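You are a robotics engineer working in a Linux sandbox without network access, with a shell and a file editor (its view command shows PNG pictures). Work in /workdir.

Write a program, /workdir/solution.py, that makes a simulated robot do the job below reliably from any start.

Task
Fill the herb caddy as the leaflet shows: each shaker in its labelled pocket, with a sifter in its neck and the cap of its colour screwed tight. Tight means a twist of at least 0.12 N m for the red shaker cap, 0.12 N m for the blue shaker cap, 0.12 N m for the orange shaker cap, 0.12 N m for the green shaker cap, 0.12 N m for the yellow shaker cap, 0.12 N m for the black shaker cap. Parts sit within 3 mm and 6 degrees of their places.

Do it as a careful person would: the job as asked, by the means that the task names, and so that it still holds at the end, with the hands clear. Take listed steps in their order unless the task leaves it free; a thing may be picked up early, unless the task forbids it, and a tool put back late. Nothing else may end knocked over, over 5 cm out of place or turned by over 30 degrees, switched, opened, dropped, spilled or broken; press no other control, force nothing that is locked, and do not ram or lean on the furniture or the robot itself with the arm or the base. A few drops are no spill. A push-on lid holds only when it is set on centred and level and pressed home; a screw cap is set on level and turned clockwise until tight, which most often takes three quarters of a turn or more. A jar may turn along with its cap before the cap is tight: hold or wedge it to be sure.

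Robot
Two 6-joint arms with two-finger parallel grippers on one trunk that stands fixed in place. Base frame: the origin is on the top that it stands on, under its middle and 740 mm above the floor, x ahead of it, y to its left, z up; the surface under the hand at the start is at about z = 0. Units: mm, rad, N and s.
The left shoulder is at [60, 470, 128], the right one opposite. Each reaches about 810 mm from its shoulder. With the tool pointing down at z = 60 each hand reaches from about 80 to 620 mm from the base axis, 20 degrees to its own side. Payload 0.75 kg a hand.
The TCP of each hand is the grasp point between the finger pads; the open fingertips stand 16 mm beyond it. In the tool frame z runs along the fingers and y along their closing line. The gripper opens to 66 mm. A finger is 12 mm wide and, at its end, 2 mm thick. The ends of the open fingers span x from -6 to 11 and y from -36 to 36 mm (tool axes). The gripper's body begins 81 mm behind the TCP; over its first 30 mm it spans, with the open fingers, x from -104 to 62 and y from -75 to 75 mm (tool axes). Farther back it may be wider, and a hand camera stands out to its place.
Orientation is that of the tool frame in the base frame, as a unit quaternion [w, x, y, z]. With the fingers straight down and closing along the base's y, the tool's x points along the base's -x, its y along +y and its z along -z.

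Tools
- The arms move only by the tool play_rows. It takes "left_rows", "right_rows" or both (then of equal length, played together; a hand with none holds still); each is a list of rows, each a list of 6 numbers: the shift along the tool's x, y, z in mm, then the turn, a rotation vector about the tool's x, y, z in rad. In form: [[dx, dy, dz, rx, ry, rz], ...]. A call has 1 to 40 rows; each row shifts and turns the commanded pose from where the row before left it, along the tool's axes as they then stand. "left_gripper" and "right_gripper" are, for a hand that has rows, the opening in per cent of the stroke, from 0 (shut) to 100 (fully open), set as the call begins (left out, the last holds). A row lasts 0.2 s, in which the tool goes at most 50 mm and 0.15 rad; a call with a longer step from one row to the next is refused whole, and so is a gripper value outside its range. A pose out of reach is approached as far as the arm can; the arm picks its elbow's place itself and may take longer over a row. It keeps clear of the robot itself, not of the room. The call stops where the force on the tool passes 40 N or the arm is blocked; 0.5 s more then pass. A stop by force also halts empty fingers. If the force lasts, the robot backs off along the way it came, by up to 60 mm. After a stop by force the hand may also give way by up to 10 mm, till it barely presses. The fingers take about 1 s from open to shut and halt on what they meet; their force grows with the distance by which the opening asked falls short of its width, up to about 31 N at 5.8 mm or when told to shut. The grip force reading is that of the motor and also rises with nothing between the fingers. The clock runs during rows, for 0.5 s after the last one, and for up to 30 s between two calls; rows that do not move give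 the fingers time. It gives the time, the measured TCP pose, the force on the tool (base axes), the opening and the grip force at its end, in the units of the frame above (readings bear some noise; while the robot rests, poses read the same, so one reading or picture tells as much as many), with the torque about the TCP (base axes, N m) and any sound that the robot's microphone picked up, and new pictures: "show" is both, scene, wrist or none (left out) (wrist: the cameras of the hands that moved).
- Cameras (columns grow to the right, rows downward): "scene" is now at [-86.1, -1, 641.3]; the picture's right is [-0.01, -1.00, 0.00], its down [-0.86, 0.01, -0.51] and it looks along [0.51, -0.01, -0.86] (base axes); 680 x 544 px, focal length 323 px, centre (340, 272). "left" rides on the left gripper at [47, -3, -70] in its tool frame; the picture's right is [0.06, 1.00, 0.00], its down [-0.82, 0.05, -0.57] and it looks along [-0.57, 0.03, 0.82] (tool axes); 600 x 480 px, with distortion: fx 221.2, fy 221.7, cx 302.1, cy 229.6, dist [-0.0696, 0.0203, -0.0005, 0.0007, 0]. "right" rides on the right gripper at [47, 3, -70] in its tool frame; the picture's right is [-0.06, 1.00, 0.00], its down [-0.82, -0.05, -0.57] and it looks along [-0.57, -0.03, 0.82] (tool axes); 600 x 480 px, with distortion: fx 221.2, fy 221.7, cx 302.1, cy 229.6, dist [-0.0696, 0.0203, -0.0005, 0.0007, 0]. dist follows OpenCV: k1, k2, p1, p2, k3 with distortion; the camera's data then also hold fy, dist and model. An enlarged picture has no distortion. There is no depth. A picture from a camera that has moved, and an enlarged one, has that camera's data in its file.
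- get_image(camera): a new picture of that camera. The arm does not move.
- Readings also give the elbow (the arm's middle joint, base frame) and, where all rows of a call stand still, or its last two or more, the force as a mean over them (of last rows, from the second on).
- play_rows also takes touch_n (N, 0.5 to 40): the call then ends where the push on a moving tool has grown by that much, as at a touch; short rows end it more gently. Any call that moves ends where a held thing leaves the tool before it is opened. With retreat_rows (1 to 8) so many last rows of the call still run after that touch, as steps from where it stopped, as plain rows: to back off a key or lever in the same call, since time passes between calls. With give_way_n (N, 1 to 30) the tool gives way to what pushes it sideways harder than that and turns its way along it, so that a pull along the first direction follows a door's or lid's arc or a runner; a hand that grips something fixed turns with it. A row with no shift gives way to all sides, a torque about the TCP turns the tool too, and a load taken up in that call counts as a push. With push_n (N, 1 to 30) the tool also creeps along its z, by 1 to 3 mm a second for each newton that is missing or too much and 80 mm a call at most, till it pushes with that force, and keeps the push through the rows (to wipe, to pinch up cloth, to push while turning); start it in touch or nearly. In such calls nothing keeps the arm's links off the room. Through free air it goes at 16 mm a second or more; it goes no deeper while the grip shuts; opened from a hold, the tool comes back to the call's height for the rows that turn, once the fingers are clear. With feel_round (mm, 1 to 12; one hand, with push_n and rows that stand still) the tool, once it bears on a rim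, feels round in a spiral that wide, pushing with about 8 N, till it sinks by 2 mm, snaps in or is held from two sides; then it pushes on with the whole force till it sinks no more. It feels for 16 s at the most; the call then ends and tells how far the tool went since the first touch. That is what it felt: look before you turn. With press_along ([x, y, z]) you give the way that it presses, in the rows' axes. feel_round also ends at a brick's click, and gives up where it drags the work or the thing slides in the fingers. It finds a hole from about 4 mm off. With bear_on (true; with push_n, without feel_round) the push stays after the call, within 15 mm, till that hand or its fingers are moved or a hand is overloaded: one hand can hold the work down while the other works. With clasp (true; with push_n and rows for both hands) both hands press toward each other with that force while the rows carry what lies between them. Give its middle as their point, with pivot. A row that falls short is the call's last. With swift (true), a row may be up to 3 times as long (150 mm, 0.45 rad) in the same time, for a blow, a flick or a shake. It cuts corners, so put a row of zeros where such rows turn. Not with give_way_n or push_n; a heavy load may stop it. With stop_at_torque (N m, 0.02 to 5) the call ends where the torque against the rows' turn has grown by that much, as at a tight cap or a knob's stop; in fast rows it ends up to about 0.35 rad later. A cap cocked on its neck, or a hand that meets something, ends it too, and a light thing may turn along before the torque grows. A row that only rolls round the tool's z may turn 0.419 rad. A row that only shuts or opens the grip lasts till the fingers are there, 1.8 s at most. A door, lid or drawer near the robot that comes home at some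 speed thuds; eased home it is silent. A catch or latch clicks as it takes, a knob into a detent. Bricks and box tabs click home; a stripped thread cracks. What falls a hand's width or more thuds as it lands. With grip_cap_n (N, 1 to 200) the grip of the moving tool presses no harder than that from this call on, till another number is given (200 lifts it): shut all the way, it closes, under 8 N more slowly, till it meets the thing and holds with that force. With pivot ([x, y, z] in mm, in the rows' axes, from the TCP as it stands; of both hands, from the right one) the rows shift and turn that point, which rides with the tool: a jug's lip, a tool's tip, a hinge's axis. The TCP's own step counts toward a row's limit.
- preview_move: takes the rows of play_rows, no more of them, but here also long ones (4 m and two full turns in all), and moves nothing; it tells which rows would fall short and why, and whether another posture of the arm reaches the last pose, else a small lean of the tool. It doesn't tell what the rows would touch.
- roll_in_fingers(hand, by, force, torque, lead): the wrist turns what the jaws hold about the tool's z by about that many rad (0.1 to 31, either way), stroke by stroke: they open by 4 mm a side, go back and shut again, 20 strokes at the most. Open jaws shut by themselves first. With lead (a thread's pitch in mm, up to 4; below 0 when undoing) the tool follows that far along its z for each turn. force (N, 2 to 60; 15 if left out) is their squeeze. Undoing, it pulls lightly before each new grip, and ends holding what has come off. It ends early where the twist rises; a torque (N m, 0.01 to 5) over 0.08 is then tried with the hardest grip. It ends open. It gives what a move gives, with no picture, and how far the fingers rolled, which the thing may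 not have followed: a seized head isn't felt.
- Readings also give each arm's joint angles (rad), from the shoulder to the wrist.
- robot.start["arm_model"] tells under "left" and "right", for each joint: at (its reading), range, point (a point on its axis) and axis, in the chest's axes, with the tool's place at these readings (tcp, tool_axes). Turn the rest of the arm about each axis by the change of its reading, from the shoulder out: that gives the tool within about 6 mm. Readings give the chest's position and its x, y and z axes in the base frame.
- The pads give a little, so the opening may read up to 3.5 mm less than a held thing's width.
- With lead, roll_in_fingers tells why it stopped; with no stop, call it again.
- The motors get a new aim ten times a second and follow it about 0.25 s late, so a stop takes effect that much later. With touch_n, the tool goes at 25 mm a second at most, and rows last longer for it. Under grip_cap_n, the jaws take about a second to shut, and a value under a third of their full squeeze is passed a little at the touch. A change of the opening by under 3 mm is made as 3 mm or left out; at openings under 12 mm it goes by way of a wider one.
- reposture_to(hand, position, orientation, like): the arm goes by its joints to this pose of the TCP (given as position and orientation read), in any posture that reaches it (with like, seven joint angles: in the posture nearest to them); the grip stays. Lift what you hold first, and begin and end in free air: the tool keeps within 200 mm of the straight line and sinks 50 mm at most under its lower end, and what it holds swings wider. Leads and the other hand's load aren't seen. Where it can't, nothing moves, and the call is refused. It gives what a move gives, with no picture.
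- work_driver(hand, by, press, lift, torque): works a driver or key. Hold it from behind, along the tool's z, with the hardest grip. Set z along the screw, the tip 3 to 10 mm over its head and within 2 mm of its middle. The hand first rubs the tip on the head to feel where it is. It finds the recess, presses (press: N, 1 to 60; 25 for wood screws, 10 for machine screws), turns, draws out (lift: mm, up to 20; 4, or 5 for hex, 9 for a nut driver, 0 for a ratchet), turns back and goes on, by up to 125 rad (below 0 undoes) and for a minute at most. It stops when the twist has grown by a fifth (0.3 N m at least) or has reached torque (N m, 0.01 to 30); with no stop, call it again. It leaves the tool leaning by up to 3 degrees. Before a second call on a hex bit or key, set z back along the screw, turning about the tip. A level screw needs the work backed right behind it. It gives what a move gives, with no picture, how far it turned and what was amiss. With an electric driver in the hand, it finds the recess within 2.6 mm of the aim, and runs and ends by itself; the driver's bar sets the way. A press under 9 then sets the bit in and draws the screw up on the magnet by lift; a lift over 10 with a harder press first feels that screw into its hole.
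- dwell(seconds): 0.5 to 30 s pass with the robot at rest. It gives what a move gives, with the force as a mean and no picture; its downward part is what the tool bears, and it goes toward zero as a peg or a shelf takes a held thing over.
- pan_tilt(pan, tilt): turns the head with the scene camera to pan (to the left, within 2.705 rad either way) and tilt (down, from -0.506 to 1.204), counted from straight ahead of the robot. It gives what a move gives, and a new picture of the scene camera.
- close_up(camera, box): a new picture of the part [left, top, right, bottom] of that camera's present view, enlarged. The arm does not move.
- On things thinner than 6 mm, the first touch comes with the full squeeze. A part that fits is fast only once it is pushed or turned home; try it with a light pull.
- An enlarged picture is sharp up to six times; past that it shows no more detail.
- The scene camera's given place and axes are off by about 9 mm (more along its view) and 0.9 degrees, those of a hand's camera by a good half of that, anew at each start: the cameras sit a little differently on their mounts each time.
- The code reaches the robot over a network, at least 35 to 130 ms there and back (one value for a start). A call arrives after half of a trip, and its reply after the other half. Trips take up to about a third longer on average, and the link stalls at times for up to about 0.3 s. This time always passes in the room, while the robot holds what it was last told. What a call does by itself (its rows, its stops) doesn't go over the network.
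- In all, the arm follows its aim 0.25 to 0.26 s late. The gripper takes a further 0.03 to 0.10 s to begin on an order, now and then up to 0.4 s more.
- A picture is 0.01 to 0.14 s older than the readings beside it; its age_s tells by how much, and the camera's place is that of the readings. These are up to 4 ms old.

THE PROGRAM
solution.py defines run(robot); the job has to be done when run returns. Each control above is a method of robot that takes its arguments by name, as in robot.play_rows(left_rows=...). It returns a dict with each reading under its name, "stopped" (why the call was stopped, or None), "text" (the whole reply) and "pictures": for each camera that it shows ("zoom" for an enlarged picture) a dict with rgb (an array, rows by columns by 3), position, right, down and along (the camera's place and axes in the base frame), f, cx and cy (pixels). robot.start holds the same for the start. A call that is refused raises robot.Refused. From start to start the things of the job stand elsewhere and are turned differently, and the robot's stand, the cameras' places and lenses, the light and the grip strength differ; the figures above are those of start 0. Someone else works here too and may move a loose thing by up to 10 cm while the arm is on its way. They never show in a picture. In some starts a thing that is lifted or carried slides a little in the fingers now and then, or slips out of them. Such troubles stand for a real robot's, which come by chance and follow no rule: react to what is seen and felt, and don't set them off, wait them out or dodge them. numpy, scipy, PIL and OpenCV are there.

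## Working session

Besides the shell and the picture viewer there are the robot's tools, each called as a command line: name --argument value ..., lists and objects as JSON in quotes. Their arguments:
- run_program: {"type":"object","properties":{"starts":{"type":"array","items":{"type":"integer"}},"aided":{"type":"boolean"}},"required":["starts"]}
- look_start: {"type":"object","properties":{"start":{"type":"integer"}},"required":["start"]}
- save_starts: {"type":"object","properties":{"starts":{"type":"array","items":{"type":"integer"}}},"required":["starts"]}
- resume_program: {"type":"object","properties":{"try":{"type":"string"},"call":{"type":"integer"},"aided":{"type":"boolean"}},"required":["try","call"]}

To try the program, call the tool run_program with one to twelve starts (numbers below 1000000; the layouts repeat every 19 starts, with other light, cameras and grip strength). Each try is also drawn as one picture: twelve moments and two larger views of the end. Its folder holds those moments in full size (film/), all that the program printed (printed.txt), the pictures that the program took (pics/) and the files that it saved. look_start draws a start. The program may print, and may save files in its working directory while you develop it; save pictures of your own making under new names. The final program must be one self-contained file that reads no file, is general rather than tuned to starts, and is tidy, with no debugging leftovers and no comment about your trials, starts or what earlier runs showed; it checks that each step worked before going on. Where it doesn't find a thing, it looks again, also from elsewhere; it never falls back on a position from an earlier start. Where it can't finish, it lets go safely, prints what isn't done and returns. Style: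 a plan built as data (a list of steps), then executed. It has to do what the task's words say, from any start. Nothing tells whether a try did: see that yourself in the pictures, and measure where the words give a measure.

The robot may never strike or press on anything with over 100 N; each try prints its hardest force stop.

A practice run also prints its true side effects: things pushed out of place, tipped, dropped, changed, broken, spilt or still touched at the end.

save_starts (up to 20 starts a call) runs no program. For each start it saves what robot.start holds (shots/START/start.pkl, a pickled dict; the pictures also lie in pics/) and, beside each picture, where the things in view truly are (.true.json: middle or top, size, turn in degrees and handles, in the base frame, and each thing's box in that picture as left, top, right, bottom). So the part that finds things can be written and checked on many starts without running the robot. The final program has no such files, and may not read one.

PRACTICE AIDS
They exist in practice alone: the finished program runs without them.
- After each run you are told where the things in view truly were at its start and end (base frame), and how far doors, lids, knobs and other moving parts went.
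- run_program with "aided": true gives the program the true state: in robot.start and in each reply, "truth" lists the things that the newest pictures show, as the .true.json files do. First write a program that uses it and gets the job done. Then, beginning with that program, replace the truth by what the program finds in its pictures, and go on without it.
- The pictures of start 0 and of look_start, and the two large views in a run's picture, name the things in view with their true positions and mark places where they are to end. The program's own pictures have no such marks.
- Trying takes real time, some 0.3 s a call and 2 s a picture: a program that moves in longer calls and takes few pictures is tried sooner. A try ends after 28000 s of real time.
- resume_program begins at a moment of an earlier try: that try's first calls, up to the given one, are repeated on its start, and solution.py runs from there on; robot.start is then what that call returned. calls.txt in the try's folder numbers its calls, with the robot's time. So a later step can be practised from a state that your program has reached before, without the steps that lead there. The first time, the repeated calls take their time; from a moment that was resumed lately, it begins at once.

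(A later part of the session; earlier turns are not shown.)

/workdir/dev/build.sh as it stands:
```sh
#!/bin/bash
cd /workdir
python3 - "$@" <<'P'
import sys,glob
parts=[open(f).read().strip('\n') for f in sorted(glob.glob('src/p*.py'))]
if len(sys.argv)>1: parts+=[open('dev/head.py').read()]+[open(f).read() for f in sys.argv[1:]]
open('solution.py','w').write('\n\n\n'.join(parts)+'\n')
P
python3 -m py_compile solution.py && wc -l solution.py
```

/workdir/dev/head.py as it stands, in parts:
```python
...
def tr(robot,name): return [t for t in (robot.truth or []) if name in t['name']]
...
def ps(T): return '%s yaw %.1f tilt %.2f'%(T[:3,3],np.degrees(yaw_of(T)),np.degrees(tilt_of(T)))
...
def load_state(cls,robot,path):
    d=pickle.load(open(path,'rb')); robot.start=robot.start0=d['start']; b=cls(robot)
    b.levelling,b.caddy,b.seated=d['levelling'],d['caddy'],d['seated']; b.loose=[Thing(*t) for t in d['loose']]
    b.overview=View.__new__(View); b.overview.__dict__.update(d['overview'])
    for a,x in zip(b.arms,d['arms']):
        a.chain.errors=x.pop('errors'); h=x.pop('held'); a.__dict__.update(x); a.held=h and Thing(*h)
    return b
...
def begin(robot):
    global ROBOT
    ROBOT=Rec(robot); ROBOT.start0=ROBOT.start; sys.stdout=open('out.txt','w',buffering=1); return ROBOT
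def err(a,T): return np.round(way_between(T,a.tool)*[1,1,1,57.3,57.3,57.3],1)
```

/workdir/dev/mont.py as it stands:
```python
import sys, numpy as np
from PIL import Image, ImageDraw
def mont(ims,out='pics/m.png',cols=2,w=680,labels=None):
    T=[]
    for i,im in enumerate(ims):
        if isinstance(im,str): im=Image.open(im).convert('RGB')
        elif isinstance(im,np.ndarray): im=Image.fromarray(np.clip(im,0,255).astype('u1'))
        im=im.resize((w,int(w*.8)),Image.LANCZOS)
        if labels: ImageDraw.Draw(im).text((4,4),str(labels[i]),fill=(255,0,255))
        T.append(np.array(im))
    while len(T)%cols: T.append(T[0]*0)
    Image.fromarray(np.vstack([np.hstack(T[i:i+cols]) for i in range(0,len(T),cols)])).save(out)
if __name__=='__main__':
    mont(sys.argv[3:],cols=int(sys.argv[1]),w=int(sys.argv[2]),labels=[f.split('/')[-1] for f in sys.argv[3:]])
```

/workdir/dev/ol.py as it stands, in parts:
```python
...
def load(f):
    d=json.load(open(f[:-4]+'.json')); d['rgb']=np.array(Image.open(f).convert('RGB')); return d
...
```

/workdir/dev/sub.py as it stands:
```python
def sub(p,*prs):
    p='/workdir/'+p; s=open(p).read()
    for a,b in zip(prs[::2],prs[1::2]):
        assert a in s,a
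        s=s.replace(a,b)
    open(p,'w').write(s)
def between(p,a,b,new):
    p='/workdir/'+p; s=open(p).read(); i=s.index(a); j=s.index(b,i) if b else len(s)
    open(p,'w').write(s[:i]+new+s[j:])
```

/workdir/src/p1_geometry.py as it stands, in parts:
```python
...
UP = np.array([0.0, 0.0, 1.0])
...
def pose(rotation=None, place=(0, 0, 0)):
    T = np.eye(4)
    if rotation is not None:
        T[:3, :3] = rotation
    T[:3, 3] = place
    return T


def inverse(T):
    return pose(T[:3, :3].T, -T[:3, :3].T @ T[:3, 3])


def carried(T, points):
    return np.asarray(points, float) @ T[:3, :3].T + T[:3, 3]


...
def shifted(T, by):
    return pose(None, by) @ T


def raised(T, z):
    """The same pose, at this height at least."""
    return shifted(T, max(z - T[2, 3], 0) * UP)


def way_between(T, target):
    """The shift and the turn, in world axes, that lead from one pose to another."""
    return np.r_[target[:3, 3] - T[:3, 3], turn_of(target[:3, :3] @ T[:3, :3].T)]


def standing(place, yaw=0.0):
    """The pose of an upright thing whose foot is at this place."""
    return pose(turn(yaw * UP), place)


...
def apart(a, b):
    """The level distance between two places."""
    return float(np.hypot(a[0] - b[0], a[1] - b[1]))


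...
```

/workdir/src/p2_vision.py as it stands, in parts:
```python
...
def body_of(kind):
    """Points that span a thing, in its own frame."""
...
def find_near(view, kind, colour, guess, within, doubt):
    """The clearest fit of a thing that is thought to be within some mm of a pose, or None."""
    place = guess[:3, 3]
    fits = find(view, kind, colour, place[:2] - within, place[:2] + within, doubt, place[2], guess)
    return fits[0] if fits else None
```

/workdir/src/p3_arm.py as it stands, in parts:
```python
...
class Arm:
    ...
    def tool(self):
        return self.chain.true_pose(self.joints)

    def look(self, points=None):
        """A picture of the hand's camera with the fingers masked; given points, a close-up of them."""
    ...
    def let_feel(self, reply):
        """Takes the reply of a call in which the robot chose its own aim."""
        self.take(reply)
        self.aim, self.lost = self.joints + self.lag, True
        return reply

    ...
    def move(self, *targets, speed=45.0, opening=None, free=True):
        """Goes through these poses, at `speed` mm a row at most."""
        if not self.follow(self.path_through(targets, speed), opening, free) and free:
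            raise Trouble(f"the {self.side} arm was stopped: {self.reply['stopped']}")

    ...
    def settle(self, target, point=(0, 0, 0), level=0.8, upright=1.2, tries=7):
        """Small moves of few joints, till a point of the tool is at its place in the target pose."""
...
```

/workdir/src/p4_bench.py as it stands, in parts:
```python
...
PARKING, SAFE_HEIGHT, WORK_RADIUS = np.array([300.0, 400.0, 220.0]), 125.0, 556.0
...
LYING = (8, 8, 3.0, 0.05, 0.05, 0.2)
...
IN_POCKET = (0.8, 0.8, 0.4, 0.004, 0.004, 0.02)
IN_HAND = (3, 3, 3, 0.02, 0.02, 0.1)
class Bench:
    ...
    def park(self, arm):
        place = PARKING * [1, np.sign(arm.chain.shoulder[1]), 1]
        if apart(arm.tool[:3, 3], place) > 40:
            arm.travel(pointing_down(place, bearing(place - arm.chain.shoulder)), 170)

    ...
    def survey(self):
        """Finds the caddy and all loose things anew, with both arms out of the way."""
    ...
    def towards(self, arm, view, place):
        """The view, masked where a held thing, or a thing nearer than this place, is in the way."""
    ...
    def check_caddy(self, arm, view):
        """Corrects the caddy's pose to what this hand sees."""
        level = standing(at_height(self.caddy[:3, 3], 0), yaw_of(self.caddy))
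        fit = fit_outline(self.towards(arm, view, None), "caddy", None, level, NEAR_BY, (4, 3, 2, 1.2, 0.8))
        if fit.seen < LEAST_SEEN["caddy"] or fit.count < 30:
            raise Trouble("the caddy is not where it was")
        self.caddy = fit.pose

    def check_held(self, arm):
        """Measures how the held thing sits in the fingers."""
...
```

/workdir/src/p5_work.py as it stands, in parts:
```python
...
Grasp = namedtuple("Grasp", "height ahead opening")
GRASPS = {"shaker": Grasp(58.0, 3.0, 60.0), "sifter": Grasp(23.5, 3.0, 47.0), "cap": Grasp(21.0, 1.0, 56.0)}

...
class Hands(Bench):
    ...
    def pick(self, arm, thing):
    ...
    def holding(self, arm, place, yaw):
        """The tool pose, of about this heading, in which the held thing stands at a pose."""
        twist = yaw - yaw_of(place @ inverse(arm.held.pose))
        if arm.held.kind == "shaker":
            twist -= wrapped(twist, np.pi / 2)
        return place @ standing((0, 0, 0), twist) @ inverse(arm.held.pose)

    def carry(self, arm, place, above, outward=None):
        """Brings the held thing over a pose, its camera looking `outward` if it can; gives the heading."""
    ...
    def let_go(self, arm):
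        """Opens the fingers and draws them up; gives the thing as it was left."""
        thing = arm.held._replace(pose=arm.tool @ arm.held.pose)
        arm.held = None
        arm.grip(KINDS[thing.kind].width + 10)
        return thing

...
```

```bash
cd /workdir; cat $(ls -d runs/*|tail -1)/out.txt
```

```text
      see sifter None [-2.1 -1.8 -2.1 -0.2  0.4  0.1] s1.00 n70 #2
      see sifter None [-0.5  0.5 -0.2  0.9 -0.   0.6] s1.00 n70 #4
picked 34.0 [ 3.48  0.   23.2 ] yaw -30.5 tilt 0.33 7
caddy [-0.38 -0.78 -0.21 -0.    0.    0.  ]
      see sifter None [-1.  -0.2 -0.1 -0.1 -0.1 -0. ] s0.99 n69 #10
held [ 3.2  -0.98 23.27] yaw -30.5 tilt 0.16
      see shaker red [-0.1 -0.   0.2 -0.1  0.  -0.6] s0.77 n70 #11
(4, 0) hover True [-0.5  0.   0.6 -0.5  0.  -0.3]
  down -4 [ 1.1  2.3 -0.3  0.4 -0.4 -0.3] [0.2, 1.3, 13.7] None None
  down -8 [ 1.5  2.7 -0.5  1.  -0.8  0.1] [-3.4, -1.1, 15.7] None None
  down -12 [ 1.8  3.2 -0.6  1.2 -1.1 -0. ] [-2.6, -3.0, 18.4] None None
  up [-0.2 -0.1  5.6  0.1  0.1  0. ] None [-2.5, -1.7, -2.8]
      see sifter None [-0.3  0.2  0.2  0.1  0.2 -0.2] s0.99 n69 #20
(0, 3) hover True [-0.3  0.1  0.5 -0.1 -0.1  0.2]
  down -4 [ 0.1 -0.2 -4.2  0.2  0.1  0.1] [0.5, 1.5, 2.3] None None
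  down -8 [ 0.4  1.3 -5.8  0.4 -0.3  0.1] [1.6, 1.2, 8.8] None None
  down -12 [ 0.5  1.4 -6.1  0.5 -0.5  0.4] [0.2, 0.3, 15.2] None None
  up [-0.7 -0.3  5.4  0.2  0.   0. ] None [0.7, 1.2, -4.0]
      see sifter None [-0.1  0.   0.5 -0.2  0.3  0.2] s0.97 n68 #28
(-2, 0) hover True [ 0.4  0.3 -0.8  0.1 -0.1  0.1]
  down -4 [ 0.5  0.3  0.1  0.3 -0.4 -0.1] [-0.4, 0.7, 11.7] None None
  down -8 [ 0.6  1.4 -1.5  0.6 -0.6 -0.1] [0.1, 0.1, 12.7] None None
  down -12 [ 0.6  2.  -3.6  0.9 -0.8  0. ] [-1.4, -1.4, 14.2] None None
  up [-0.8 -0.6  5.9  0.1 -0.1  0. ] None [1.1, 1.7, -4.6]
      see sifter None [ 0.   0.6  1.4 -1.4  0.3  0.8] s0.94 n66 #35
(0, -1.3) hover True [ 0.  -0.5  0.3  0.2 -0.4 -0.2]
  down -4 [ 0.5 -0.1  0.8  0.3 -0.3 -0.3] [-1.6, -3.1, 9.0] None None
  down -8 [ 1.9  0.5  0.7  0.6 -0.5 -0.2] [-1.0, -1.1, 14.3] None None
  down -12 [-0.4  3.9 -2.3  1.2 -0.6  0.5] [0.4, 0.6, 16.9] None None
  up [ 0.6 -1.6  5.8 -0.1  0.1 -0.2] None [0.8, 0.9, -4.3]
      see sifter None [ 0.1  0.7  1.7 -1.   0.   0.4] s1.00 n70 #42
(0, 0) hover True [ 0.2  0.2  0.1 -0.2 -0.1 -0.2]
  down -4 [ 0.   2.9 -0.5  0.7 -0.1  0.1] [-0.5, 2.1, 9.6] None None
  down -8 [-0.1  3.4 -0.4  0.8 -0.4  0.2] [-1.6, 0.1, 15.4] None None
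  down -12 [ 0.2  3.7 -0.5  1.5 -0.8  0.3] [-2.0, 0.0, 20.8] None None
      see sifter None [-0.1 -0.6 -0.5 -1.8  0.2 -0.6] s1.00 n70 #52
held [ 4.04 -1.47 20.05] yaw -31.2 tilt 4.25 in jar [-2.2   0.21 73.54] yaw 47.1 tilt 0.85
      see sifter None [-0.2 -2.4 -1.6 -4.8  0.   0.8] s1.00 n70 #55
seated [ 0.05  0.95 71.95] yaw 47.9 tilt 5.26 [([341.0, -131.0, 90.0], 11)]
      see sifter None [-4.1  0.4  1.4 -0.1 -0.1 -0.1] s1.00 n70 #57
      see sifter None none #59
TROUBLE the sifter is not where it was
      see sifter None [-4.4  0.4  0.9  0.2  0.1 -0.1] s1.00 n70 #65
      see sifter None [-0.3  0.5  0.1  0.6  0.1  0.5] s1.00 n70 #67
picked 34.0 [ 3.73  0.   25.7 ] yaw -15.8 tilt 0.44 77
caddy [ 0.45  0.07 -0.04  0.    0.    0.  ]
      see sifter None [ 0.8 -0.8 -0.9  0.2 -0.2 -0.4] s1.00 n70 #80
held [ 3.84 -1.1  26.59] yaw -15.3 tilt 0.29
      see shaker black [ 0.1 -0.8  0.1  0.1 -0.  -0.4] s0.82 n67 #81
(-3, 0) hover False [ 0.6  0.1  2.4  0.1 -0.1 -0.2]
  down -4 [ 0.4 -0.2 -0.2  0.1 -0.4  0.3] [2.6, 4.9, 12.6] None None
  down -8 [ 1.8 -0.5 -4.1  0.7 -0.5 -0.3] [2.5, 3.5, 4.4] None None
  down -12 [ 2.9 -1.  -6.3  0.7 -0.6 -0.3] [0.5, 0.0, 5.3] None None
  up [-1.1 -1.2  5.4 -0.1  0.1  0.1] None [-5.1, -7.7, -2.8]
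      see sifter None [-0.1 -0.3  0.7  0.1  0.2  0.7] s0.99 n69 #94
(2, 0) hover True [-0.2 -0.1 -0.7  0.1 -0.4  0. ]
  down -4 [-0.8  0.  -3.   0.4  0.   0. ] [-0.9, -0.7, 2.0] None None
  down -8 [-0.6 -0.2 -5.4  0.1  0.1 -0.1] [-5.6, -7.1, 1.3] None None
  down -12 [-0.4  0.2 -5.5  0.5 -0.2 -0. ] [1.9, 3.6, 14.1] None None
  up [-1.  -0.7  4.6  0.1  0.1  0. ] None [-6.4, -7.1, -3.0]
      see sifter None [-0.1 -0.2  0.4 -0.2  0.2  0.2] s1.00 n70 #104
(0, 2) hover True [-0.  -0.1  1.  -0.1  0.   0. ]
  down -4 [ 0.6 -1.2 -5.   0.   0.1 -0.1] [1.9, 2.6, 6.9] None None
  down -8 [ 0.6 -1.1 -5.   0.2 -0.1 -0.2] [0.9, 1.6, 9.7] None None
  down -12 [ 0.6 -1.  -5.1  0.4 -0.2 -0.3] [2.6, 1.0, 13.8] None None
  up [-0.5 -1.4  5.1 -0.  -0.1  0.3] None [-6.6, -7.8, -1.6]
      see sifter None [-0.1 -0.1  0.2 -0.   0.1  0.1] s1.00 n70 #112
(0, 0) hover True [-0.5  0.2 -0.6  0.2 -0.2 -0.1]
  down -4 [-0.1 -1.  -3.1  0.1  0.  -0. ] [0.8, -0.1, 2.7] None None
  down -8 [ 0.1 -0.9 -5.5  0.2 -0.  -0.1] [1.9, 3.2, 11.0] None None
  down -12 [ 0.4 -0.5 -5.4  0.4 -0.2 -0.1] [1.9, 2.7, 13.9] None None
      see sifter None [ 0.   0.  -0.1  0.   0.1  0.1] s1.00 n70 #121
held [ 4.49 -1.22 25.44] yaw -16.4 tilt 0.62 in jar [-0.62 -0.36 69.04] yaw 91.7 tilt 0.40
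      see sifter None [-0.2 -0.6  0.4 -0.3  0.3  0. ] s1.00 n70 #124
seated [-0.57 -1.02 69.47] yaw 91.7 tilt 0.26 [([370.0, -52.0, 87.0], 0), ([341.0, -131.0, 90.0], 11)]
      see sifter None [-2.3  0.3  0.9  0.1 -0.5 -0. ] s1.00 n70 #126
      see sifter None [-1.   0.   0.9 -0.1  0.7  0.2] s1.00 n70 #128
picked 34.0 [ 3.25  0.   23.44] yaw -0.2 tilt 0.17 131
caddy [-0.87  0.55  0.03 -0.   -0.   -0.  ]
      see sifter None [-0.8  1.3 -0.6 -0.7  0.6  0.4] s0.89 n62 #134
held [ 2.28 -1.22 24.03] yaw -0.6 tilt 0.77
      see shaker orange [ 0.  -1.   0.2 -0.1 -0.1  0.3] s0.79 n75 #135
(2.5, 2) hover True [-0.3 -0.2  1.   0.  -0.1 -0.3]
time: 301.8
left_position: [297.0, 400.5, 224.1]
left_orientation: [0.007, 0.14, 0.99, 0.001]
left_wrist_force: [0.8, 0.4, 0.2]
left_mean force: [-0.07, -0.05, -0.02]
left_moment: [0.01, -0.01, 0.0]
left_opening: 66.0
left_grasp_force: 0.0
left_joint angles: [0.288, -0.379, 0.0, 1.967, -0.003, 1.541, 0.007]
left_elbow: [7.1, 486.0, 429.2]
right_position: [261.3, -96.9, 106.8]
right_orientation: [-0.043, 0.996, -0.075, 0.011]
right_wrist_force: [4.7, 5.0, 11.7]
right_mean force: [1.25, -1.59, 9.77]
right_moment: [-0.26, -0.09, 0.07]
right_opening: 33.6
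right_grasp_force: 33.0
right_joint angles: [1.07, 0.222, 0.0, 1.695, 0.016, 1.136, -1.93]
right_elbow: [119.9, -361.1, 407.9]
right joints allow a turn about the tool's z of: [4.887, -1.047]
the right tool went since the first touch: [-2.6, -1.8, -0.9]
chest position: [-0.1, -0.2, 127.9]
chest axes: [[1.0, 0.0, 0.0001], [0.0, 1.0, 0.0], [-
[-2.2 -0.2 -5.9  1.8 -1.5 -0.7]
      see sifter None [-0.5 -0.2 -0.3  0.1  0.6 -1.2] s1.00 n70 #139
held [ 1.77 -0.95 24.26] yaw 0.6 tilt 1.13 in jar [-0.28  0.96 68.38] yaw 103.4 tilt 2.05
      see sifter None [ 1.1  0.7 -0.5 -1.2  1.   6.5] s1.00 n70 #142
seated [ 0.78  0.16 67.88] yaw 109.9 tilt 0.83 [([269.0, -101.0, 87.0], 0), ([370.0, -52.0, 87.0], 0), ([341.0, -131.0, 90.0], 11)]
CHECKPOINT sifters call 142
real 226.82470059394836
```

```bash
cd /workdir; tail -3 runs/014_start3/calls.txt | cut -c1-200; head -3 runs/014_start3/calls.txt | cut -c1-200
python3 - <<'E'
import sys; sys.path.insert(0,'dev')
from sub import *
sub('src/p5_work.py','"cap": Grasp(21.0, 1.0, 56.0)','"cap": Grasp(21.0, 0.0, 56.0)')
E
cat > dev/e6.py <<'E'
def brief(r): return ' | '.join(l for l in r['text'].split('\n') if not l.startswith(('left','chest','head','right_elbow','right_or')))
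def run(robot):
    robot=begin(robot); t0=_time.time(); b=load_state(Hands,robot,'/workdir/runs/014_start3/sifters.pkl'); a=b.arms[0]
    for cc,c in (('black','black'),('green','orange')):
        for _ in range(3):
            try:
                b.pick(a,[t for t in b.loose if t[:2]==('cap',cc)][0]); break
            except Trouble as e:
                print('TROUBLE',e); b.survey()
        print('picked',a.opening,ps(a.held.pose),robot.n)
        jar=b.caddy@b.seated['shaker',c]; neck=jar@standing((0,0,82))
        yaw=b.carry(a,neck,22,jar[:3,3]-b.caddy[:3,3])
        v=a.look(); old=b.caddy; b.check_caddy(a,v); print('caddy',way_between(old,b.caddy)); b.check_held(a); print('held',ps(a.held.pose))
        jar=b.caddy@b.seated['shaker',c]; v=a.look(carried(jar,1.2*body_of('shaker')))
        f=find_near(b.towards(a,v,jar[:3,3]),'shaker',c,jar,2,IN_POCKET); jar=f.pose if f else jar
        neck=standing(carried(jar,(0,0,82)))
        T=b.holding(a,neck,yaw); H=shifted(T,3*UP)
        a.move(H,speed=8); print('hover',a.settle(H,a.held.pose[:3,3],level=.6),err(a,H))
        for dz in (-4,-8,-12,-16,-20,-24):
            a.move(shifted(T,dz*UP),speed=4,free=False); print('  down',dz,err(a,T),a.reply['right_wrist_force'],a.reply['stopped'],a.reply.get('sound'))
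            if err(a,T)[2]-dz>4: break
        b.check_held(a); print('held',ps(a.held.pose),'in jar',ps(inverse(jar)@a.tool@a.held.pose))
        print('CALL',robot.n)
        for k in range(3):
            r=a.let_feel(robot.roll_in_fingers(hand='right',by=8.0,force=15,torque=0.2,lead=3.0)); print(brief(r)); print({k:v for k,v in r.items() if not k.startswith(('left','right_','chest','text','truth','pictures'))}); print(err(a,T))
            v=a.look(carried(neck,1.6*body_of('cap'))); f=find_near(v,'cap',cc,shifted(neck,-18*UP),5,IN_HAND); print(f and ps(inverse(jar)@f.pose))
            if 'tight' in r['text'] or 'twist' in r['text']: break
        th=b.let_go(a)
        a.move(raised(a.tool,SAFE_HEIGHT+15),speed=25,free=False); v=a.look(carried(th.pose,1.6*body_of('cap')))
        f=find_near(v,*th,3,LYING); print('seated',f and ps(inverse(jar)@f.pose),[(t['centre'],t['tilt'],t['yaw']) for t in tr(robot,'cap') if t['centre'][2]>50])
    print('real',_time.time()-t0)
E
dev/build.sh dev/e6.py
```

```text
233 302.8 s play_rows
234 304.0 s play_rows
235 304.1 s close_up
1 1.0 s play_rows
2 1.8 s reposture_to
3 4.5 s play_rows
1236 solution.py
```

resume_program --try "014_start3" --call 235 --aided true

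```text
start 3: the program crashed; ended at 304 s after 0 calls; force stops 0; side effects: none; picture: runs/015_start3/film.png
truly, at the start (base frame, mm): bamboo herb caddy middle [358.0, -83.0, 17.0], turned 158.0 degrees; garlic shaker middle [456.0, 301.0, 41.0], turned -95.0 degrees; white sifter middle [310.0, 302.0, 11.0], turned -90.0 degrees; oregano shaker middle [456.0, 229.0, 41.0], turned -86.0 degrees; white sifter middle [310.0, 230.0, 11.0], turned -90.0 degrees; salt shaker middle [455.0, 157.0, 41.0], turned -82.0 degrees; white sifter middle [309.0, 158.0, 11.0], turned -90.0 degrees; chilli shaker middle [456.0, -284.0, 41.0], turned -97.0 degrees; white sifter middle [310.0, -280.0, 11.0], turned -92.0 degrees; pepper shaker middle [454.0, -356.0, 41.0], turned -88.0 degrees; white sifter middle [308.0, -352.0, 11.0], turned -92.0 degrees; seasoning shaker middle [452.0, -428.0, 41.0], turned -84.0 degrees; white sifter middle [210.0, -376.0, 7.0], turned -145.0 degrees; red shaker cap middle [383.0, 302.0, 15.0], turned -90.0 degrees; blue shaker cap middle [383.0, 230.0, 15.0], turned -90.0 degrees; orange shaker cap middle [382.0, 158.0, 15.0], turned -90.0 degrees
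truly, at the end (base frame, mm): bamboo herb caddy middle [359.0, -83.0, 17.0], turned 158.0 degrees; garlic shaker middle [456.0, 301.0, 41.0], turned -95.0 degrees; white sifter middle [310.0, 302.0, 11.0], turned -90.0 degrees; oregano shaker middle [456.0, 229.0, 41.0], turned -86.0 degrees; white sifter middle [310.0, 230.0, 11.0], turned -90.0 degrees; salt shaker middle [455.0, 157.0, 41.0], turned -82.0 degrees; white sifter middle [309.0, 158.0, 11.0], turned -90.0 degrees; chilli shaker middle [341.0, -129.0, 49.0], turned 158.0 degrees; white sifter middle [269.0, -101.0, 87.0], turned 60.0 degrees; pepper shaker middle [370.0, -52.0, 49.0], turned -111.0 degrees; white sifter middle [370.0, -52.0, 87.0], turned -50.0 degrees; seasoning shaker middle [269.0, -100.0, 49.0], turned -21.0 degrees; white sifter middle [341.0, -131.0, 90.0], turned 117.0 degrees; red shaker cap middle [383.0, 302.0, 15.0], turned -90.0 degrees; blue shaker cap middle [383.0, 230.0, 15.0], turned -90.0 degrees; orange shaker cap middle [382.0, 158.0, 15.0], turned -90.0 degrees
Traceback (most recent call last):
  File "solution.py", line 1211, in run
    b.pick(a,[t for t in b.loose if t[:2]==('cap',cc)][0]); break
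             ~~~~~~~~~~~~~~~~~~~~~~~~~~~~~~~~~~~~~~~~~^^^
IndexError: list index out of range
```

```bash
cd /workdir; cat $(ls -d runs/*|tail -1)/out.txt
```

```text
(no output)
```

```bash
cd /workdir; python3 - <<'E'
import pickle,numpy as np
np.set_printoptions(precision=1,suppress=True)
for f in ('runs/012_start3/jars.pkl','runs/014_start3/sifters.pkl'):
    d=pickle.load(open(f,'rb'))
    for k,c,T in d['loose']: print(k,c,T[:3,3])
    print()
E
ls runs/014_start3/pics | grep -v json | tr '\n' ' '
```

```text
sifter None [309.7 294.    2.2]
sifter None [ 307.5 -290.     2. ]
sifter None [308.2 149.5   2.2]
sifter None [309.3 221.9   1.6]
sifter None [ 305.4 -362.3    1.8]
sifter None [ 204.6 -384.     1.8]
shaker green [454.4 219.7   2.9]
shaker yellow [455.3 292.1   2.5]
shaker blue [453.3 147.7   3.3]
cap green [ 381.8 -292.8    0.5]
cap red [384.  293.8   0.6]
cap orange [381.4 148.7   2. ]
cap yellow [ 379.1 -365.     0.9]
cap black [ 377.1 -437.4    0.6]
cap blue [382.5 221.    1.5]

sifter None [309.5 293.9   2.4]
sifter None [308.  149.4   2.4]
sifter None [309.  221.8   1.9]
shaker green [455.3 220.1   1.8]
shaker yellow [455.  291.9   2.8]
shaker blue [453.5 147.9   3. ]
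cap green [ 381.3 -292.5    1.1]
cap red [383.7 293.7   0.9]
cap orange [381.2 148.7   2.2]
cap blue [382.5 221.1   1.6]

114_right.png 116_right.png 119_zoom.png 125_right.png 126_zoom.png 127_zoom.png 137_zoom.png 146_zoom.png 154_zoom.png 161_zoom.png 172_zoom.png 176_zoom.png 178_right.png 180_zoom.png 181_scene.png 182_zoom.png 183_zoom.png 184_zoom.png 186_right.png 188_zoom.png 201_right.png 202_zoom.png 203_zoom.png 218_zoom.png 228_zoom.png 237_zoom.png 247_zoom.png 250_zoom.png 252_right.png 254_zoom.png 260_right.png 261_zoom.png 262_zoom.png 267_zoom.png 270_zoom.png 
```

```bash
cd /workdir; python3 dev/mont.py 2 700 runs/014_start3/pics/181_scene.png runs/014_start3/pics/184_zoom.png
```

```text
(no output)
```

View /workdir/pics/m.png

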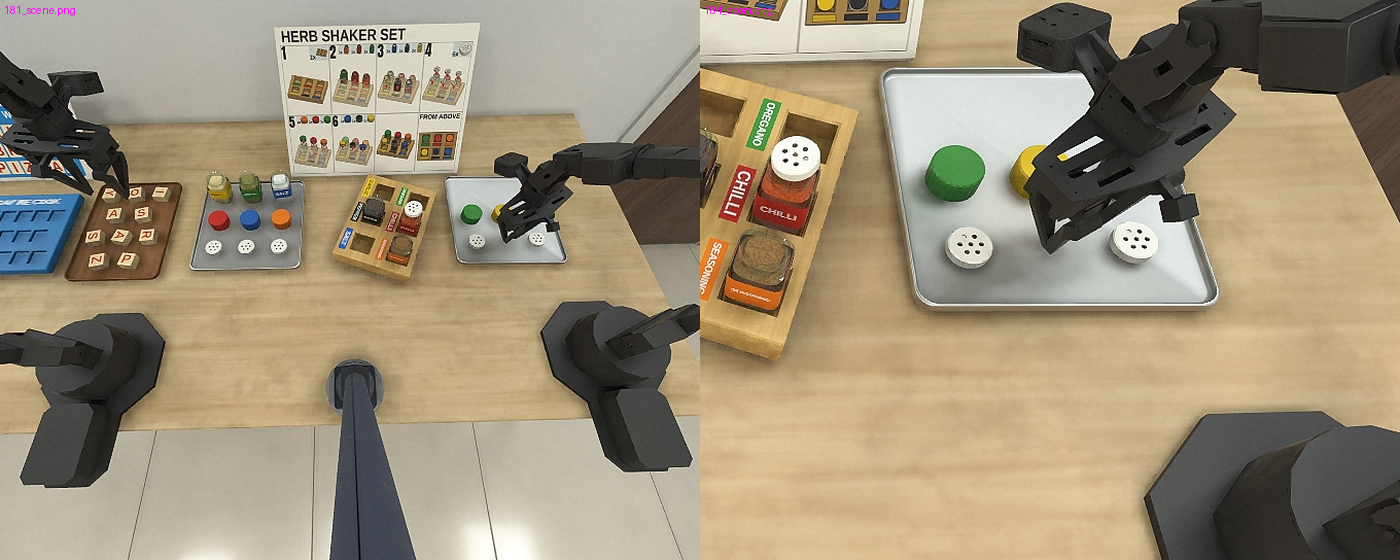

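```bash
cd /workdir; python3 - <<'E'
import sys; sys.path.insert(0,'dev')
from sub import *
sub('src/p4_bench.py','if apart(arm.tool[:3, 3], place) > 40:','if np.linalg.norm(arm.tool[:3, 3] - place) > 25:')
sub('dev/e6.py',"a=b.arms[0]\n","a=b.arms[0]; b.survey()\n")
E
dev/build.sh dev/e6.py
```

```text
1236 solution.py
```

resume_program --try "014_start3" --call 235 --aided true

```text
start 3: the program ran to its end; ended at 693 s after 71 calls; force stops 0; side effects: none; picture: runs/016_start3/film.png
truly, at the start (base frame, mm): bamboo herb caddy middle [358.0, -83.0, 17.0], turned 158.0 degrees; garlic shaker middle [456.0, 301.0, 41.0], turned -95.0 degrees; white sifter middle [310.0, 302.0, 11.0], turned -90.0 degrees; oregano shaker middle [456.0, 229.0, 41.0], turned -86.0 degrees; white sifter middle [310.0, 230.0, 11.0], turned -90.0 degrees; salt shaker middle [455.0, 157.0, 41.0], turned -82.0 degrees; white sifter middle [309.0, 158.0, 11.0], turned -90.0 degrees; chilli shaker middle [456.0, -284.0, 41.0], turned -97.0 degrees; white sifter middle [310.0, -280.0, 11.0], turned -92.0 degrees; pepper shaker middle [454.0, -356.0, 41.0], turned -88.0 degrees; white sifter middle [308.0, -352.0, 11.0], turned -92.0 degrees; seasoning shaker middle [452.0, -428.0, 41.0], turned -84.0 degrees; white sifter middle [210.0, -376.0, 7.0], turned -145.0 degrees; red shaker cap middle [383.0, 302.0, 15.0], turned -90.0 degrees; blue shaker cap middle [383.0, 230.0, 15.0], turned -90.0 degrees; orange shaker cap middle [382.0, 158.0, 15.0], turned -90.0 degrees
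truly, at the end (base frame, mm): bamboo herb caddy middle [359.0, -83.0, 17.0], turned 158.0 degrees; garlic shaker middle [456.0, 301.0, 41.0], turned -95.0 degrees; white sifter middle [310.0, 302.0, 11.0], turned -90.0 degrees; oregano shaker middle [456.0, 229.0, 41.0], turned -86.0 degrees; white sifter middle [310.0, 230.0, 11.0], turned -90.0 degrees; salt shaker middle [455.0, 157.0, 41.0], turned -82.0 degrees; white sifter middle [309.0, 158.0, 11.0], turned -90.0 degrees; chilli shaker middle [341.0, -129.0, 49.0], turned 158.0 degrees; pepper shaker middle [370.0, -53.0, 49.0], turned -113.0 degrees; seasoning shaker middle [270.0, -101.0, 49.0], turned -26.0 degrees; white sifter middle [341.0, -130.0, 90.0], turned 117.0 degrees; red shaker cap middle [383.0, 302.0, 15.0], turned -90.0 degrees; blue shaker cap middle [383.0, 230.0, 15.0], turned -90.0 degrees; orange shaker cap middle [382.0, 158.0, 15.0], turned -90.0 degrees; green shaker cap middle [271.0, -101.0, 85.0], turned 154.0 degrees; yellow shaker cap middle [381.0, -354.0, 15.0], turned -92.0 degrees
```

```bash
cd /workdir; cat $(ls -d runs/*|tail -1)/out.txt
```

```text
      see cap black [ -5.3   0.9   1.6   0.    0.  -10.3] s1.00 n84 #9
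      see cap black [-0.1  0.   0.1  0.  -0.1 -0. ] s0.79 n66 #11
picked 42.0 [ 0.17  0.   20.91] yaw 44.7 tilt 0.35 14
caddy [ 0.43 -0.06  0.07  0.    0.    0.  ]
      see cap black [ 1.6  0.2 -0.7  0.3 -0.3 -1.9] s0.68 n41 #17
held [-0.96 -1.19 21.55] yaw 46.7 tilt 0.75
      see shaker black [-0.2 -0.5 -0.1  0.1  0.1  0.1] s0.78 n61 #18
hover True [-0.2 -0.2  0.3  0.3  0.   0. ]
  down -4 [ 0.6 -0.6 -3.6  0.  -0.1 -0.1] [0.4, 0.5, 2.6] None None
  down -8 [ 0.  -0.8 -9.4 -0.3  0.2  0.2] [-0.7, -1.7, 1.6] None None
  down -12 [  0.5  -0.4 -12.8  -0.   -0.    0.1] [6.9, 9.2, -1.1] None None
  down -16 [  1.1  -0.3 -14.7  -0.   -0.    0.1] [2.7, 2.7, 9.3] None None
  down -20 [  1.3  -0.2 -14.8   0.2  -0.3  -0.1] [-0.5, -2.8, 9.5] None None
      see cap black [ 2.9  4.2 -5.3 -2.4  1.8 -0.8] s0.58 n39 #32
held [-6.06 -1.03 26.84] yaw 47.4 tilt 2.26 in jar [ 1.16  5.25 62.37] yaw 27.5 tilt 2.65
CALL 32
time: 405.9 | right_position: [367.9, -44.9, 108.5] | right_wrist_force: [0.4, 2.4, 1.6] | right_mean force: [0.35, 0.44, 1.82] | right_moment: [-0.19, 0.06, 0.04] | right_opening: 65.6 | right_grasp_force: 0.0 | right_joint angles: [0.934, 0.632, 0.0, 1.028, 0.028, 1.477, 3.04] | fingers rolled: 4.625 | strokes: 5
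{'stopped': None, 'time': 405.9, 'head pan, tilt': [-0.028, 1.089], 'fingers rolled': 4.625, 'strokes': 5}
[   3.2    3.8   -9.1   -2.2   -2.7 -173.5]
      see cap black [ 0.3 -1.1  1.4 -1.4  0.4 -2.9] s0.64 n55 #34
[ 0.73 -0.93 65.39] yaw 18.8 tilt 1.51
time: 498.4 | right_position: [368.3, -43.3, 115.9] | right_wrist_force: [-1.0, -0.3, 0.9] | right_mean force: [-0.32, -0.4, 0.91] | right_moment: [-0.03, 0.14, 0.01] | right_opening: 0.0 | right_grasp_force: 17.3 | right_joint angles: [0.937, 0.635, 0.0, 0.997, 0.019, 1.504, 3.014] | fingers rolled: 4.206 | strokes: 4 | stopped: the grip shut on nothing
{'stopped': 'the grip shut on nothing', 'time': 498.4, 'head pan, tilt': [-0.028, 1.089], 'fingers rolled': 4.206, 'strokes': 4}
[   3.6    5.4   -1.6   -1.6   -3.2 -171.7]
      see cap black none #36
None
time: 500.5 | right_position: [368.4, -43.3, 115.8] | right_wrist_force: [-1.4, -0.4, 1.8] | right_mean force: [-0.22, -0.44, 0.84] | right_moment: [-0.07, 0.12, 0.01] | right_opening: 0.0 | right_grasp_force: 16.9 | right_joint angles: [0.937, 0.635, 0.0, 0.997, 0.017, 1.504, 3.014] | fingers rolled: 0.0 | strokes: 0 | stopped: the jaws are shut, and hold nothing
{'stopped': 'the jaws are shut, and hold nothing', 'time': 500.5, 'head pan, tilt': [-0.028, 1.089], 'fingers rolled': 0.0, 'strokes': 0}
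[   3.7    5.4   -1.7   -1.6   -3.2 -171.7]
      see cap black none #38
None
      see cap black none #41
seated None []
      see cap green [ -3.3   0.6   0.7  -0.    0.  -13.7] s0.95 n79 #45
      see cap green [-0.9  0.3  0.7  0.1 -0.   8.4] s0.91 n77 #47
picked 42.4 [-0.62  0.   20.16] yaw 51.8 tilt 0.22 50
caddy [-0.56  0.62  0.01 -0.   -0.    0.  ]
      see cap green [-0.4  1.2 -0.2  0.   0.8 -0.2] s0.69 n42 #53
held [-1.16 -1.11 20.33] yaw 52.0 tilt 0.95
      see shaker orange [ 0.5  0.1  0.2 -0.1  0.   0.4] s0.85 n76 #54
hover True [-0.  -0.1 -0.9 -0.3  0.3 -0.2]
  down -4 [ 0.4  0.3 -4.5  0.1  0.2  0. ] [0.6, 0.8, 2.0] None None
  down -8 [ 0.5  0.5 -7.8  0.  -0.1 -0.1] [-0.2, 0.9, 3.1] None None
  down -12 [  0.4   1.1 -10.6   0.4  -0.2   0.1] [0.8, 1.6, 4.0] None None
  down -16 [ -0.4   0.9 -15.6   0.4  -0.2   0.2] [0.5, 1.3, 2.8] None None
  down -20 [  0.1   0.5 -20.6   0.4  -0.1  -0.1] [0.0, 1.1, 2.2] None None
  down -24 [  0.6   1.4 -21.3   0.6  -0.2   0. ] [-1.6, -1.7, 9.1] None None
      see cap green [-4.4  0.4 -4.6  0.9 -2.7  2.4] s0.59 n40 #62
held [-5.64 -0.91 24.87] yaw 49.5 tilt 1.90 in jar [-2.11  4.53 56.63] yaw 55.0 tilt 3.25
CALL 62
time: 579.1 | right_position: [267.2, -92.5, 103.5] | right_wrist_force: [-1.2, -0.6, 1.5] | right_mean force: [-0.29, -0.45, 2.04] | right_moment: [-0.01, 0.08, 0.02] | right_opening: 66.0 | right_grasp_force: 0.0 | right_joint angles: [1.065, 0.274, 0.0, 1.628, 0.009, 1.197, -0.182] | fingers rolled: 7.994 | strokes: 4
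{'stopped': None, 'time': 579.1, 'head pan, tilt': [-0.028, 1.089], 'fingers rolled': 7.994, 'strokes': 4}
[   2.     5.   -13.3    1.8   -0.1 -100.9]
      see cap green [ 1.1 -0.4 -2.9  2.  -1.1 -0.7] s0.71 n61 #64
[ 0.09 -1.19 61.12] yaw -69.2 tilt 2.40
time: 622.1 | right_position: [269.4, -98.2, 105.5] | right_wrist_force: [1.1, 2.4, 0.8] | right_mean force: [0.87, 1.93, 0.9] | right_moment: [-0.12, 0.13, 0.0] | right_opening: 66.0 | right_grasp_force: 0.0 | right_joint angles: [1.058, 0.264, 0.0, 1.635, -0.002, 1.204, 1.513] | fingers rolled: 7.994 | strokes: 4
{'stopped': None, 'time': 622.1, 'head pan, tilt': [-0.028, 1.089], 'fingers rolled': 7.994, 'strokes': 4}
[  4.2  -0.8 -11.2  -3.8   0.7 161.7]
      see cap green [ 1.  -1.2 -2.5 -0.5 -1.4  1.2] s0.73 n62 #66
[-0.69 -1.33 61.51] yaw -67.3 tilt 1.48
time: 690.7 | right_position: [266.6, -91.7, 95.9] | right_wrist_force: [-1.0, -3.5, -0.5] | right_mean force: [-1.04, -1.92, 0.97] | right_moment: [0.09, -0.12, 0.05] | right_opening: 66.0 | right_grasp_force: 0.0 | right_joint angles: [1.07, 0.288, 0.0, 1.635, 0.003, 1.183, 2.803] | fingers rolled: 7.348 | strokes: 4
{'stopped': None, 'time': 690.7, 'head pan, tilt': [-0.028, 1.089], 'fingers rolled': 7.348, 'strokes': 4}
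[  1.4   5.8 -20.9  -2.2   0.1  88.4]
      see cap green [ 1.4 -1.1 -3.  -2.5 -0.1 -4.5] s0.63 n54 #68
[-0.51 -1.69 61.02] yaw -73.0 tilt 2.38
      see cap green [-0.5  2.8  4.2 -3.1  1.2  0.3] s0.74 n63 #71
seated [-0.39 -1.3  61.43] yaw 143.8 tilt 2.07 []
real 426.8499255180359
```

```bash
cd /workdir; R=runs/016_start3; ls $R/pics | grep -v json | tr '\n' ' '; ls $R/film; tail -45 $R/calls.txt | tr '\n' ';'; cat $R/printed.txt | head
```

```text
272_zoom.png 276_scene.png 277_zoom.png 278_zoom.png 279_zoom.png 281_right.png 283_zoom.png 288_right.png 289_zoom.png 290_zoom.png 305_zoom.png 308_zoom.png 311_zoom.png 313_zoom.png 316_zoom.png 320_right.png 322_zoom.png 327_right.png 328_zoom.png 329_zoom.png 338_zoom.png 341_zoom.png 344_zoom.png 347_zoom.png 350_zoom.png 00_304s.png
01_312s.png
02_329s.png
03_329s.png
04_406s.png
05_498s.png
06_525s.png
07_579s.png
08_622s.png
09_622s.png
10_691s.png
11_693s.png
262 336.6 s play_rows;263 337.8 s play_rows;264 338.8 s play_rows;265 339.9 s play_rows;266 341.1 s play_rows;267 341.1 s close_up;268 405.9 s roll_in_fingers;269 405.9 s close_up;270 498.4 s roll_in_fingers;271 498.4 s close_up;272 500.5 s roll_in_fingers;273 500.5 s close_up;274 502.3 s play_rows;275 503.5 s play_rows;276 503.6 s close_up;277 504.6 s play_rows;278 505.3 s reposture_to;279 512.7 s play_rows;280 512.8 s get_image;281 514.2 s play_rows;282 514.3 s close_up;283 515.7 s play_rows;284 517.2 s play_rows;285 518.3 s play_rows;286 524.3 s play_rows;287 524.4 s get_image;288 524.5 s close_up;289 524.6 s close_up;290 526.0 s play_rows;291 527.2 s play_rows;292 528.3 s play_rows;293 529.5 s play_rows;294 530.7 s play_rows;295 531.8 s play_rows;296 533.0 s play_rows;297 533.0 s close_up;298 579.1 s roll_in_fingers;299 579.1 s close_up;300 622.1 s roll_in_fingers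;301 622.2 s close_up;302 690.7 s roll_in_fingers;303 690.8 s close_up;304 691.8 s play_rows;305 693.1 s play_rows;306 693.2 s close_up;
```

View /workdir/runs/016_start3/film.png

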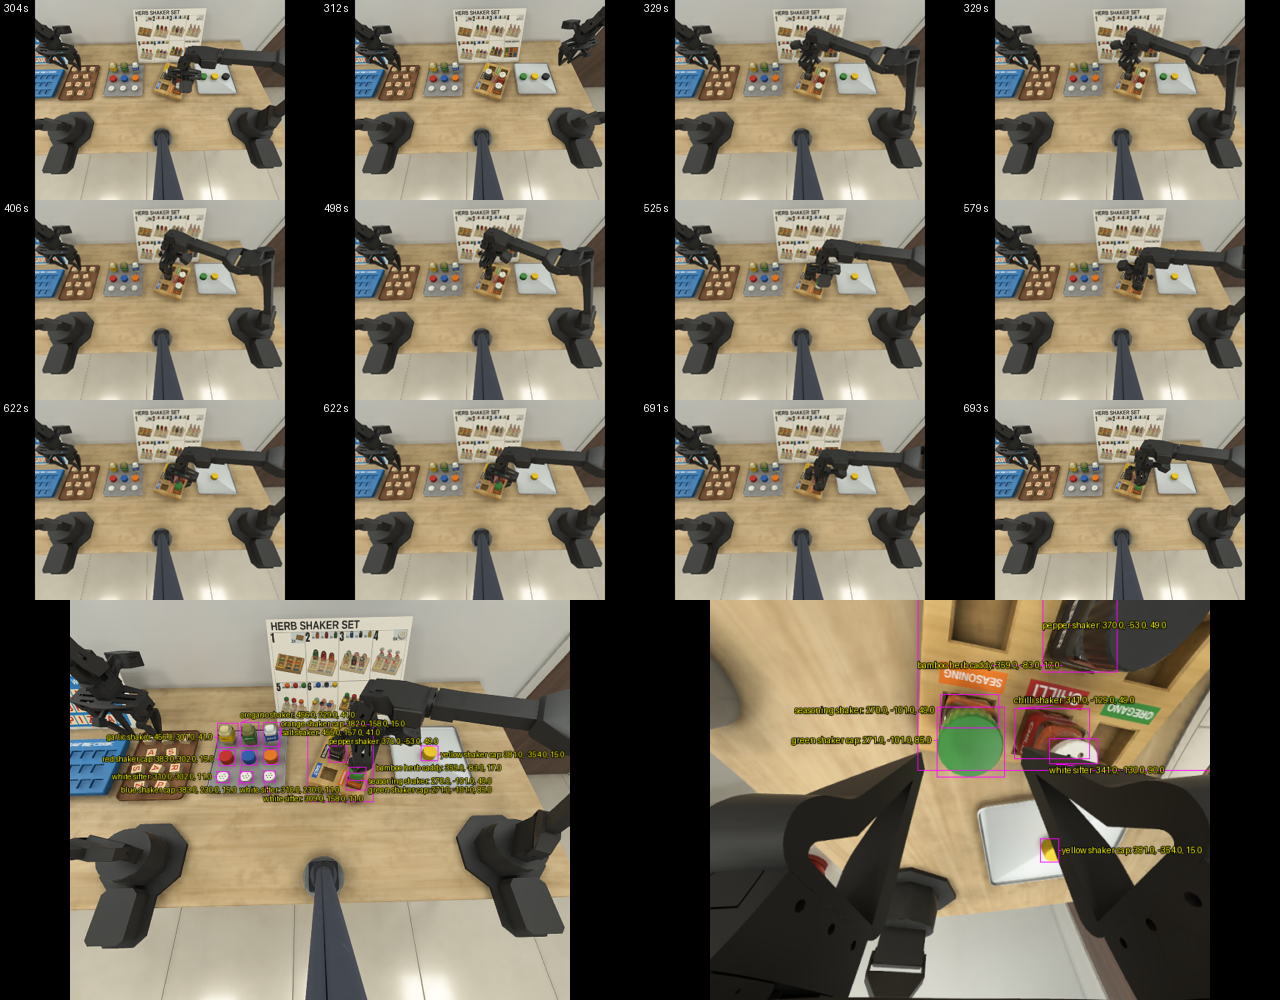

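```bash
cd /workdir; R=runs/016_start3/pics; python3 dev/mont.py 4 400 $R/289_zoom.png $R/305_zoom.png $R/308_zoom.png $R/316_zoom.png $R/328_zoom.png $R/338_zoom.png $R/341_zoom.png $R/350_zoom.png; cp pics/m.png pics/m1.png; python3 -c "
from PIL import Image
im=Image.open('runs/016_start3/film/11_693s.png'); print(im.size)"
```

```text
(640, 400)
```

View /workdir/pics/m1.png

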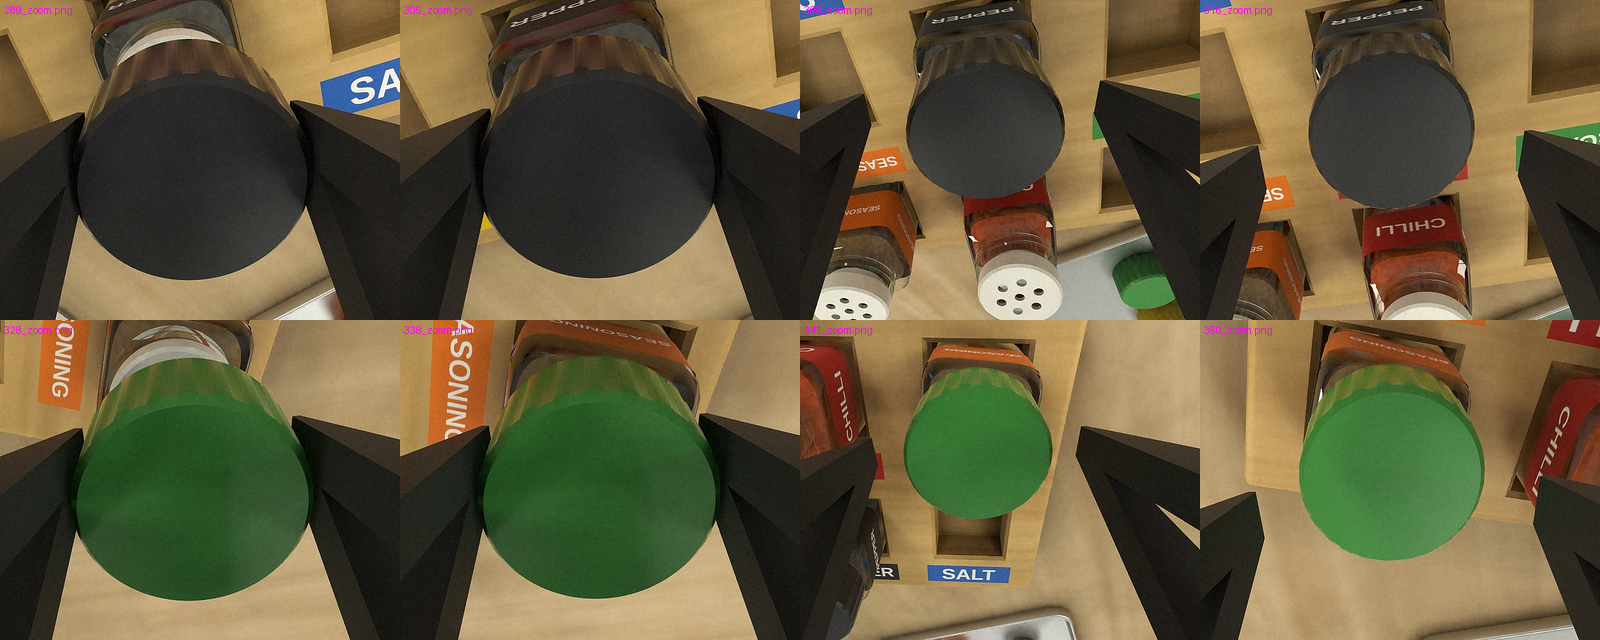

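```bash
cd /workdir; cat > dev/e7.py <<'E'
def run(robot):
    robot=begin(robot); r=robot.start
    def show(tag,r): print(tag,'t',r['time'],'q7 %.3f'%r['right_joint angles'][6],'pos',r['right_position'],'F',r['right_wrist_force'],'M',r['right_moment'],'open',r['right_opening'],r['right_grasp_force'],r['stopped'],r.get('sound'),[k for k in r if 'sound' in k or 'hear' in k])
    show('start',r); total=0; S=[0.]*6
    for k in range(60):
        if abs(r['right_joint angles'][6])>2.75 and k>0 and np.sign(r['right_joint angles'][6])==sign:
            r=robot.play_rows(right_rows=[S],right_gripper=82); show('open',r)
            r=robot.play_rows(right_rows=[[0,0,0,0,0,-0.4]]*12+[S]); show('back',r)
            r=robot.play_rows(right_rows=[S],right_gripper=0); show('shut',r)
        q=r['right_joint angles'][6]; step=0.25 if abs(r['right_moment'][2])<0.1 else 0.05
        r=robot.play_rows(right_rows=[[0,0,0,0,0,step/2]]*2+[S]); total+=step; sign=np.sign(r['right_joint angles'][6]-q)
        show('%.2f'%total,r)
        if abs(r['right_moment'][2])>0.7: break
    r=robot.play_rows(right_rows=[S],right_gripper=82,show='both'); show('open',r); print([(t['name'],t['centre'],t['yaw']) for t in robot.truth if 'black' in t['name'] or 'pepper' in t['name'] or 'caddy' in t['name']])
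E
dev/build.sh dev/e7.py
```

```text
1219 solution.py
```

resume_program --try "016_start3" --call 267 --aided true

```text
start 3: the program ran to its end; ended at 398 s after 47 calls; force stops 0; side effects: none; picture: runs/017_start3/film.png
truly, at the start (base frame, mm): bamboo herb caddy middle [358.0, -83.0, 17.0], turned 158.0 degrees; garlic shaker middle [456.0, 301.0, 41.0], turned -95.0 degrees; white sifter middle [310.0, 302.0, 11.0], turned -90.0 degrees; oregano shaker middle [456.0, 229.0, 41.0], turned -86.0 degrees; white sifter middle [310.0, 230.0, 11.0], turned -90.0 degrees; salt shaker middle [455.0, 157.0, 41.0], turned -82.0 degrees; white sifter middle [309.0, 158.0, 11.0], turned -90.0 degrees; chilli shaker middle [456.0, -284.0, 41.0], turned -97.0 degrees; white sifter middle [310.0, -280.0, 11.0], turned -92.0 degrees; pepper shaker middle [454.0, -356.0, 41.0], turned -88.0 degrees; white sifter middle [308.0, -352.0, 11.0], turned -92.0 degrees; seasoning shaker middle [452.0, -428.0, 41.0], turned -84.0 degrees; white sifter middle [210.0, -376.0, 7.0], turned -145.0 degrees; red shaker cap middle [383.0, 302.0, 15.0], turned -90.0 degrees; blue shaker cap middle [383.0, 230.0, 15.0], turned -90.0 degrees; orange shaker cap middle [382.0, 158.0, 15.0], turned -90.0 degrees
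truly, at the end (base frame, mm): bamboo herb caddy middle [356.0, -87.0, 17.0], turned 156.0 degrees; garlic shaker middle [456.0, 301.0, 41.0], turned -95.0 degrees; white sifter middle [310.0, 302.0, 11.0], turned -90.0 degrees; oregano shaker middle [456.0, 229.0, 41.0], turned -86.0 degrees; white sifter middle [310.0, 230.0, 11.0], turned -90.0 degrees; salt shaker middle [455.0, 157.0, 41.0], turned -82.0 degrees; white sifter middle [309.0, 158.0, 11.0], turned -90.0 degrees; chilli shaker middle [337.0, -132.0, 49.0], turned 156.0 degrees; white sifter middle [266.0, -101.0, 87.0], turned 58.0 degrees; pepper shaker middle [369.0, -57.0, 49.0], turned -120.0 degrees; seasoning shaker middle [266.0, -101.0, 49.0], turned -23.0 degrees; white sifter middle [337.0, -132.0, 87.0], turned 115.0 degrees; red shaker cap middle [383.0, 302.0, 15.0], turned -90.0 degrees; blue shaker cap middle [383.0, 230.0, 15.0], turned -90.0 degrees; orange shaker cap middle [382.0, 158.0, 15.0], turned -90.0 degrees; green shaker cap middle [383.0, -282.0, 15.0], turned -92.0 degrees
```

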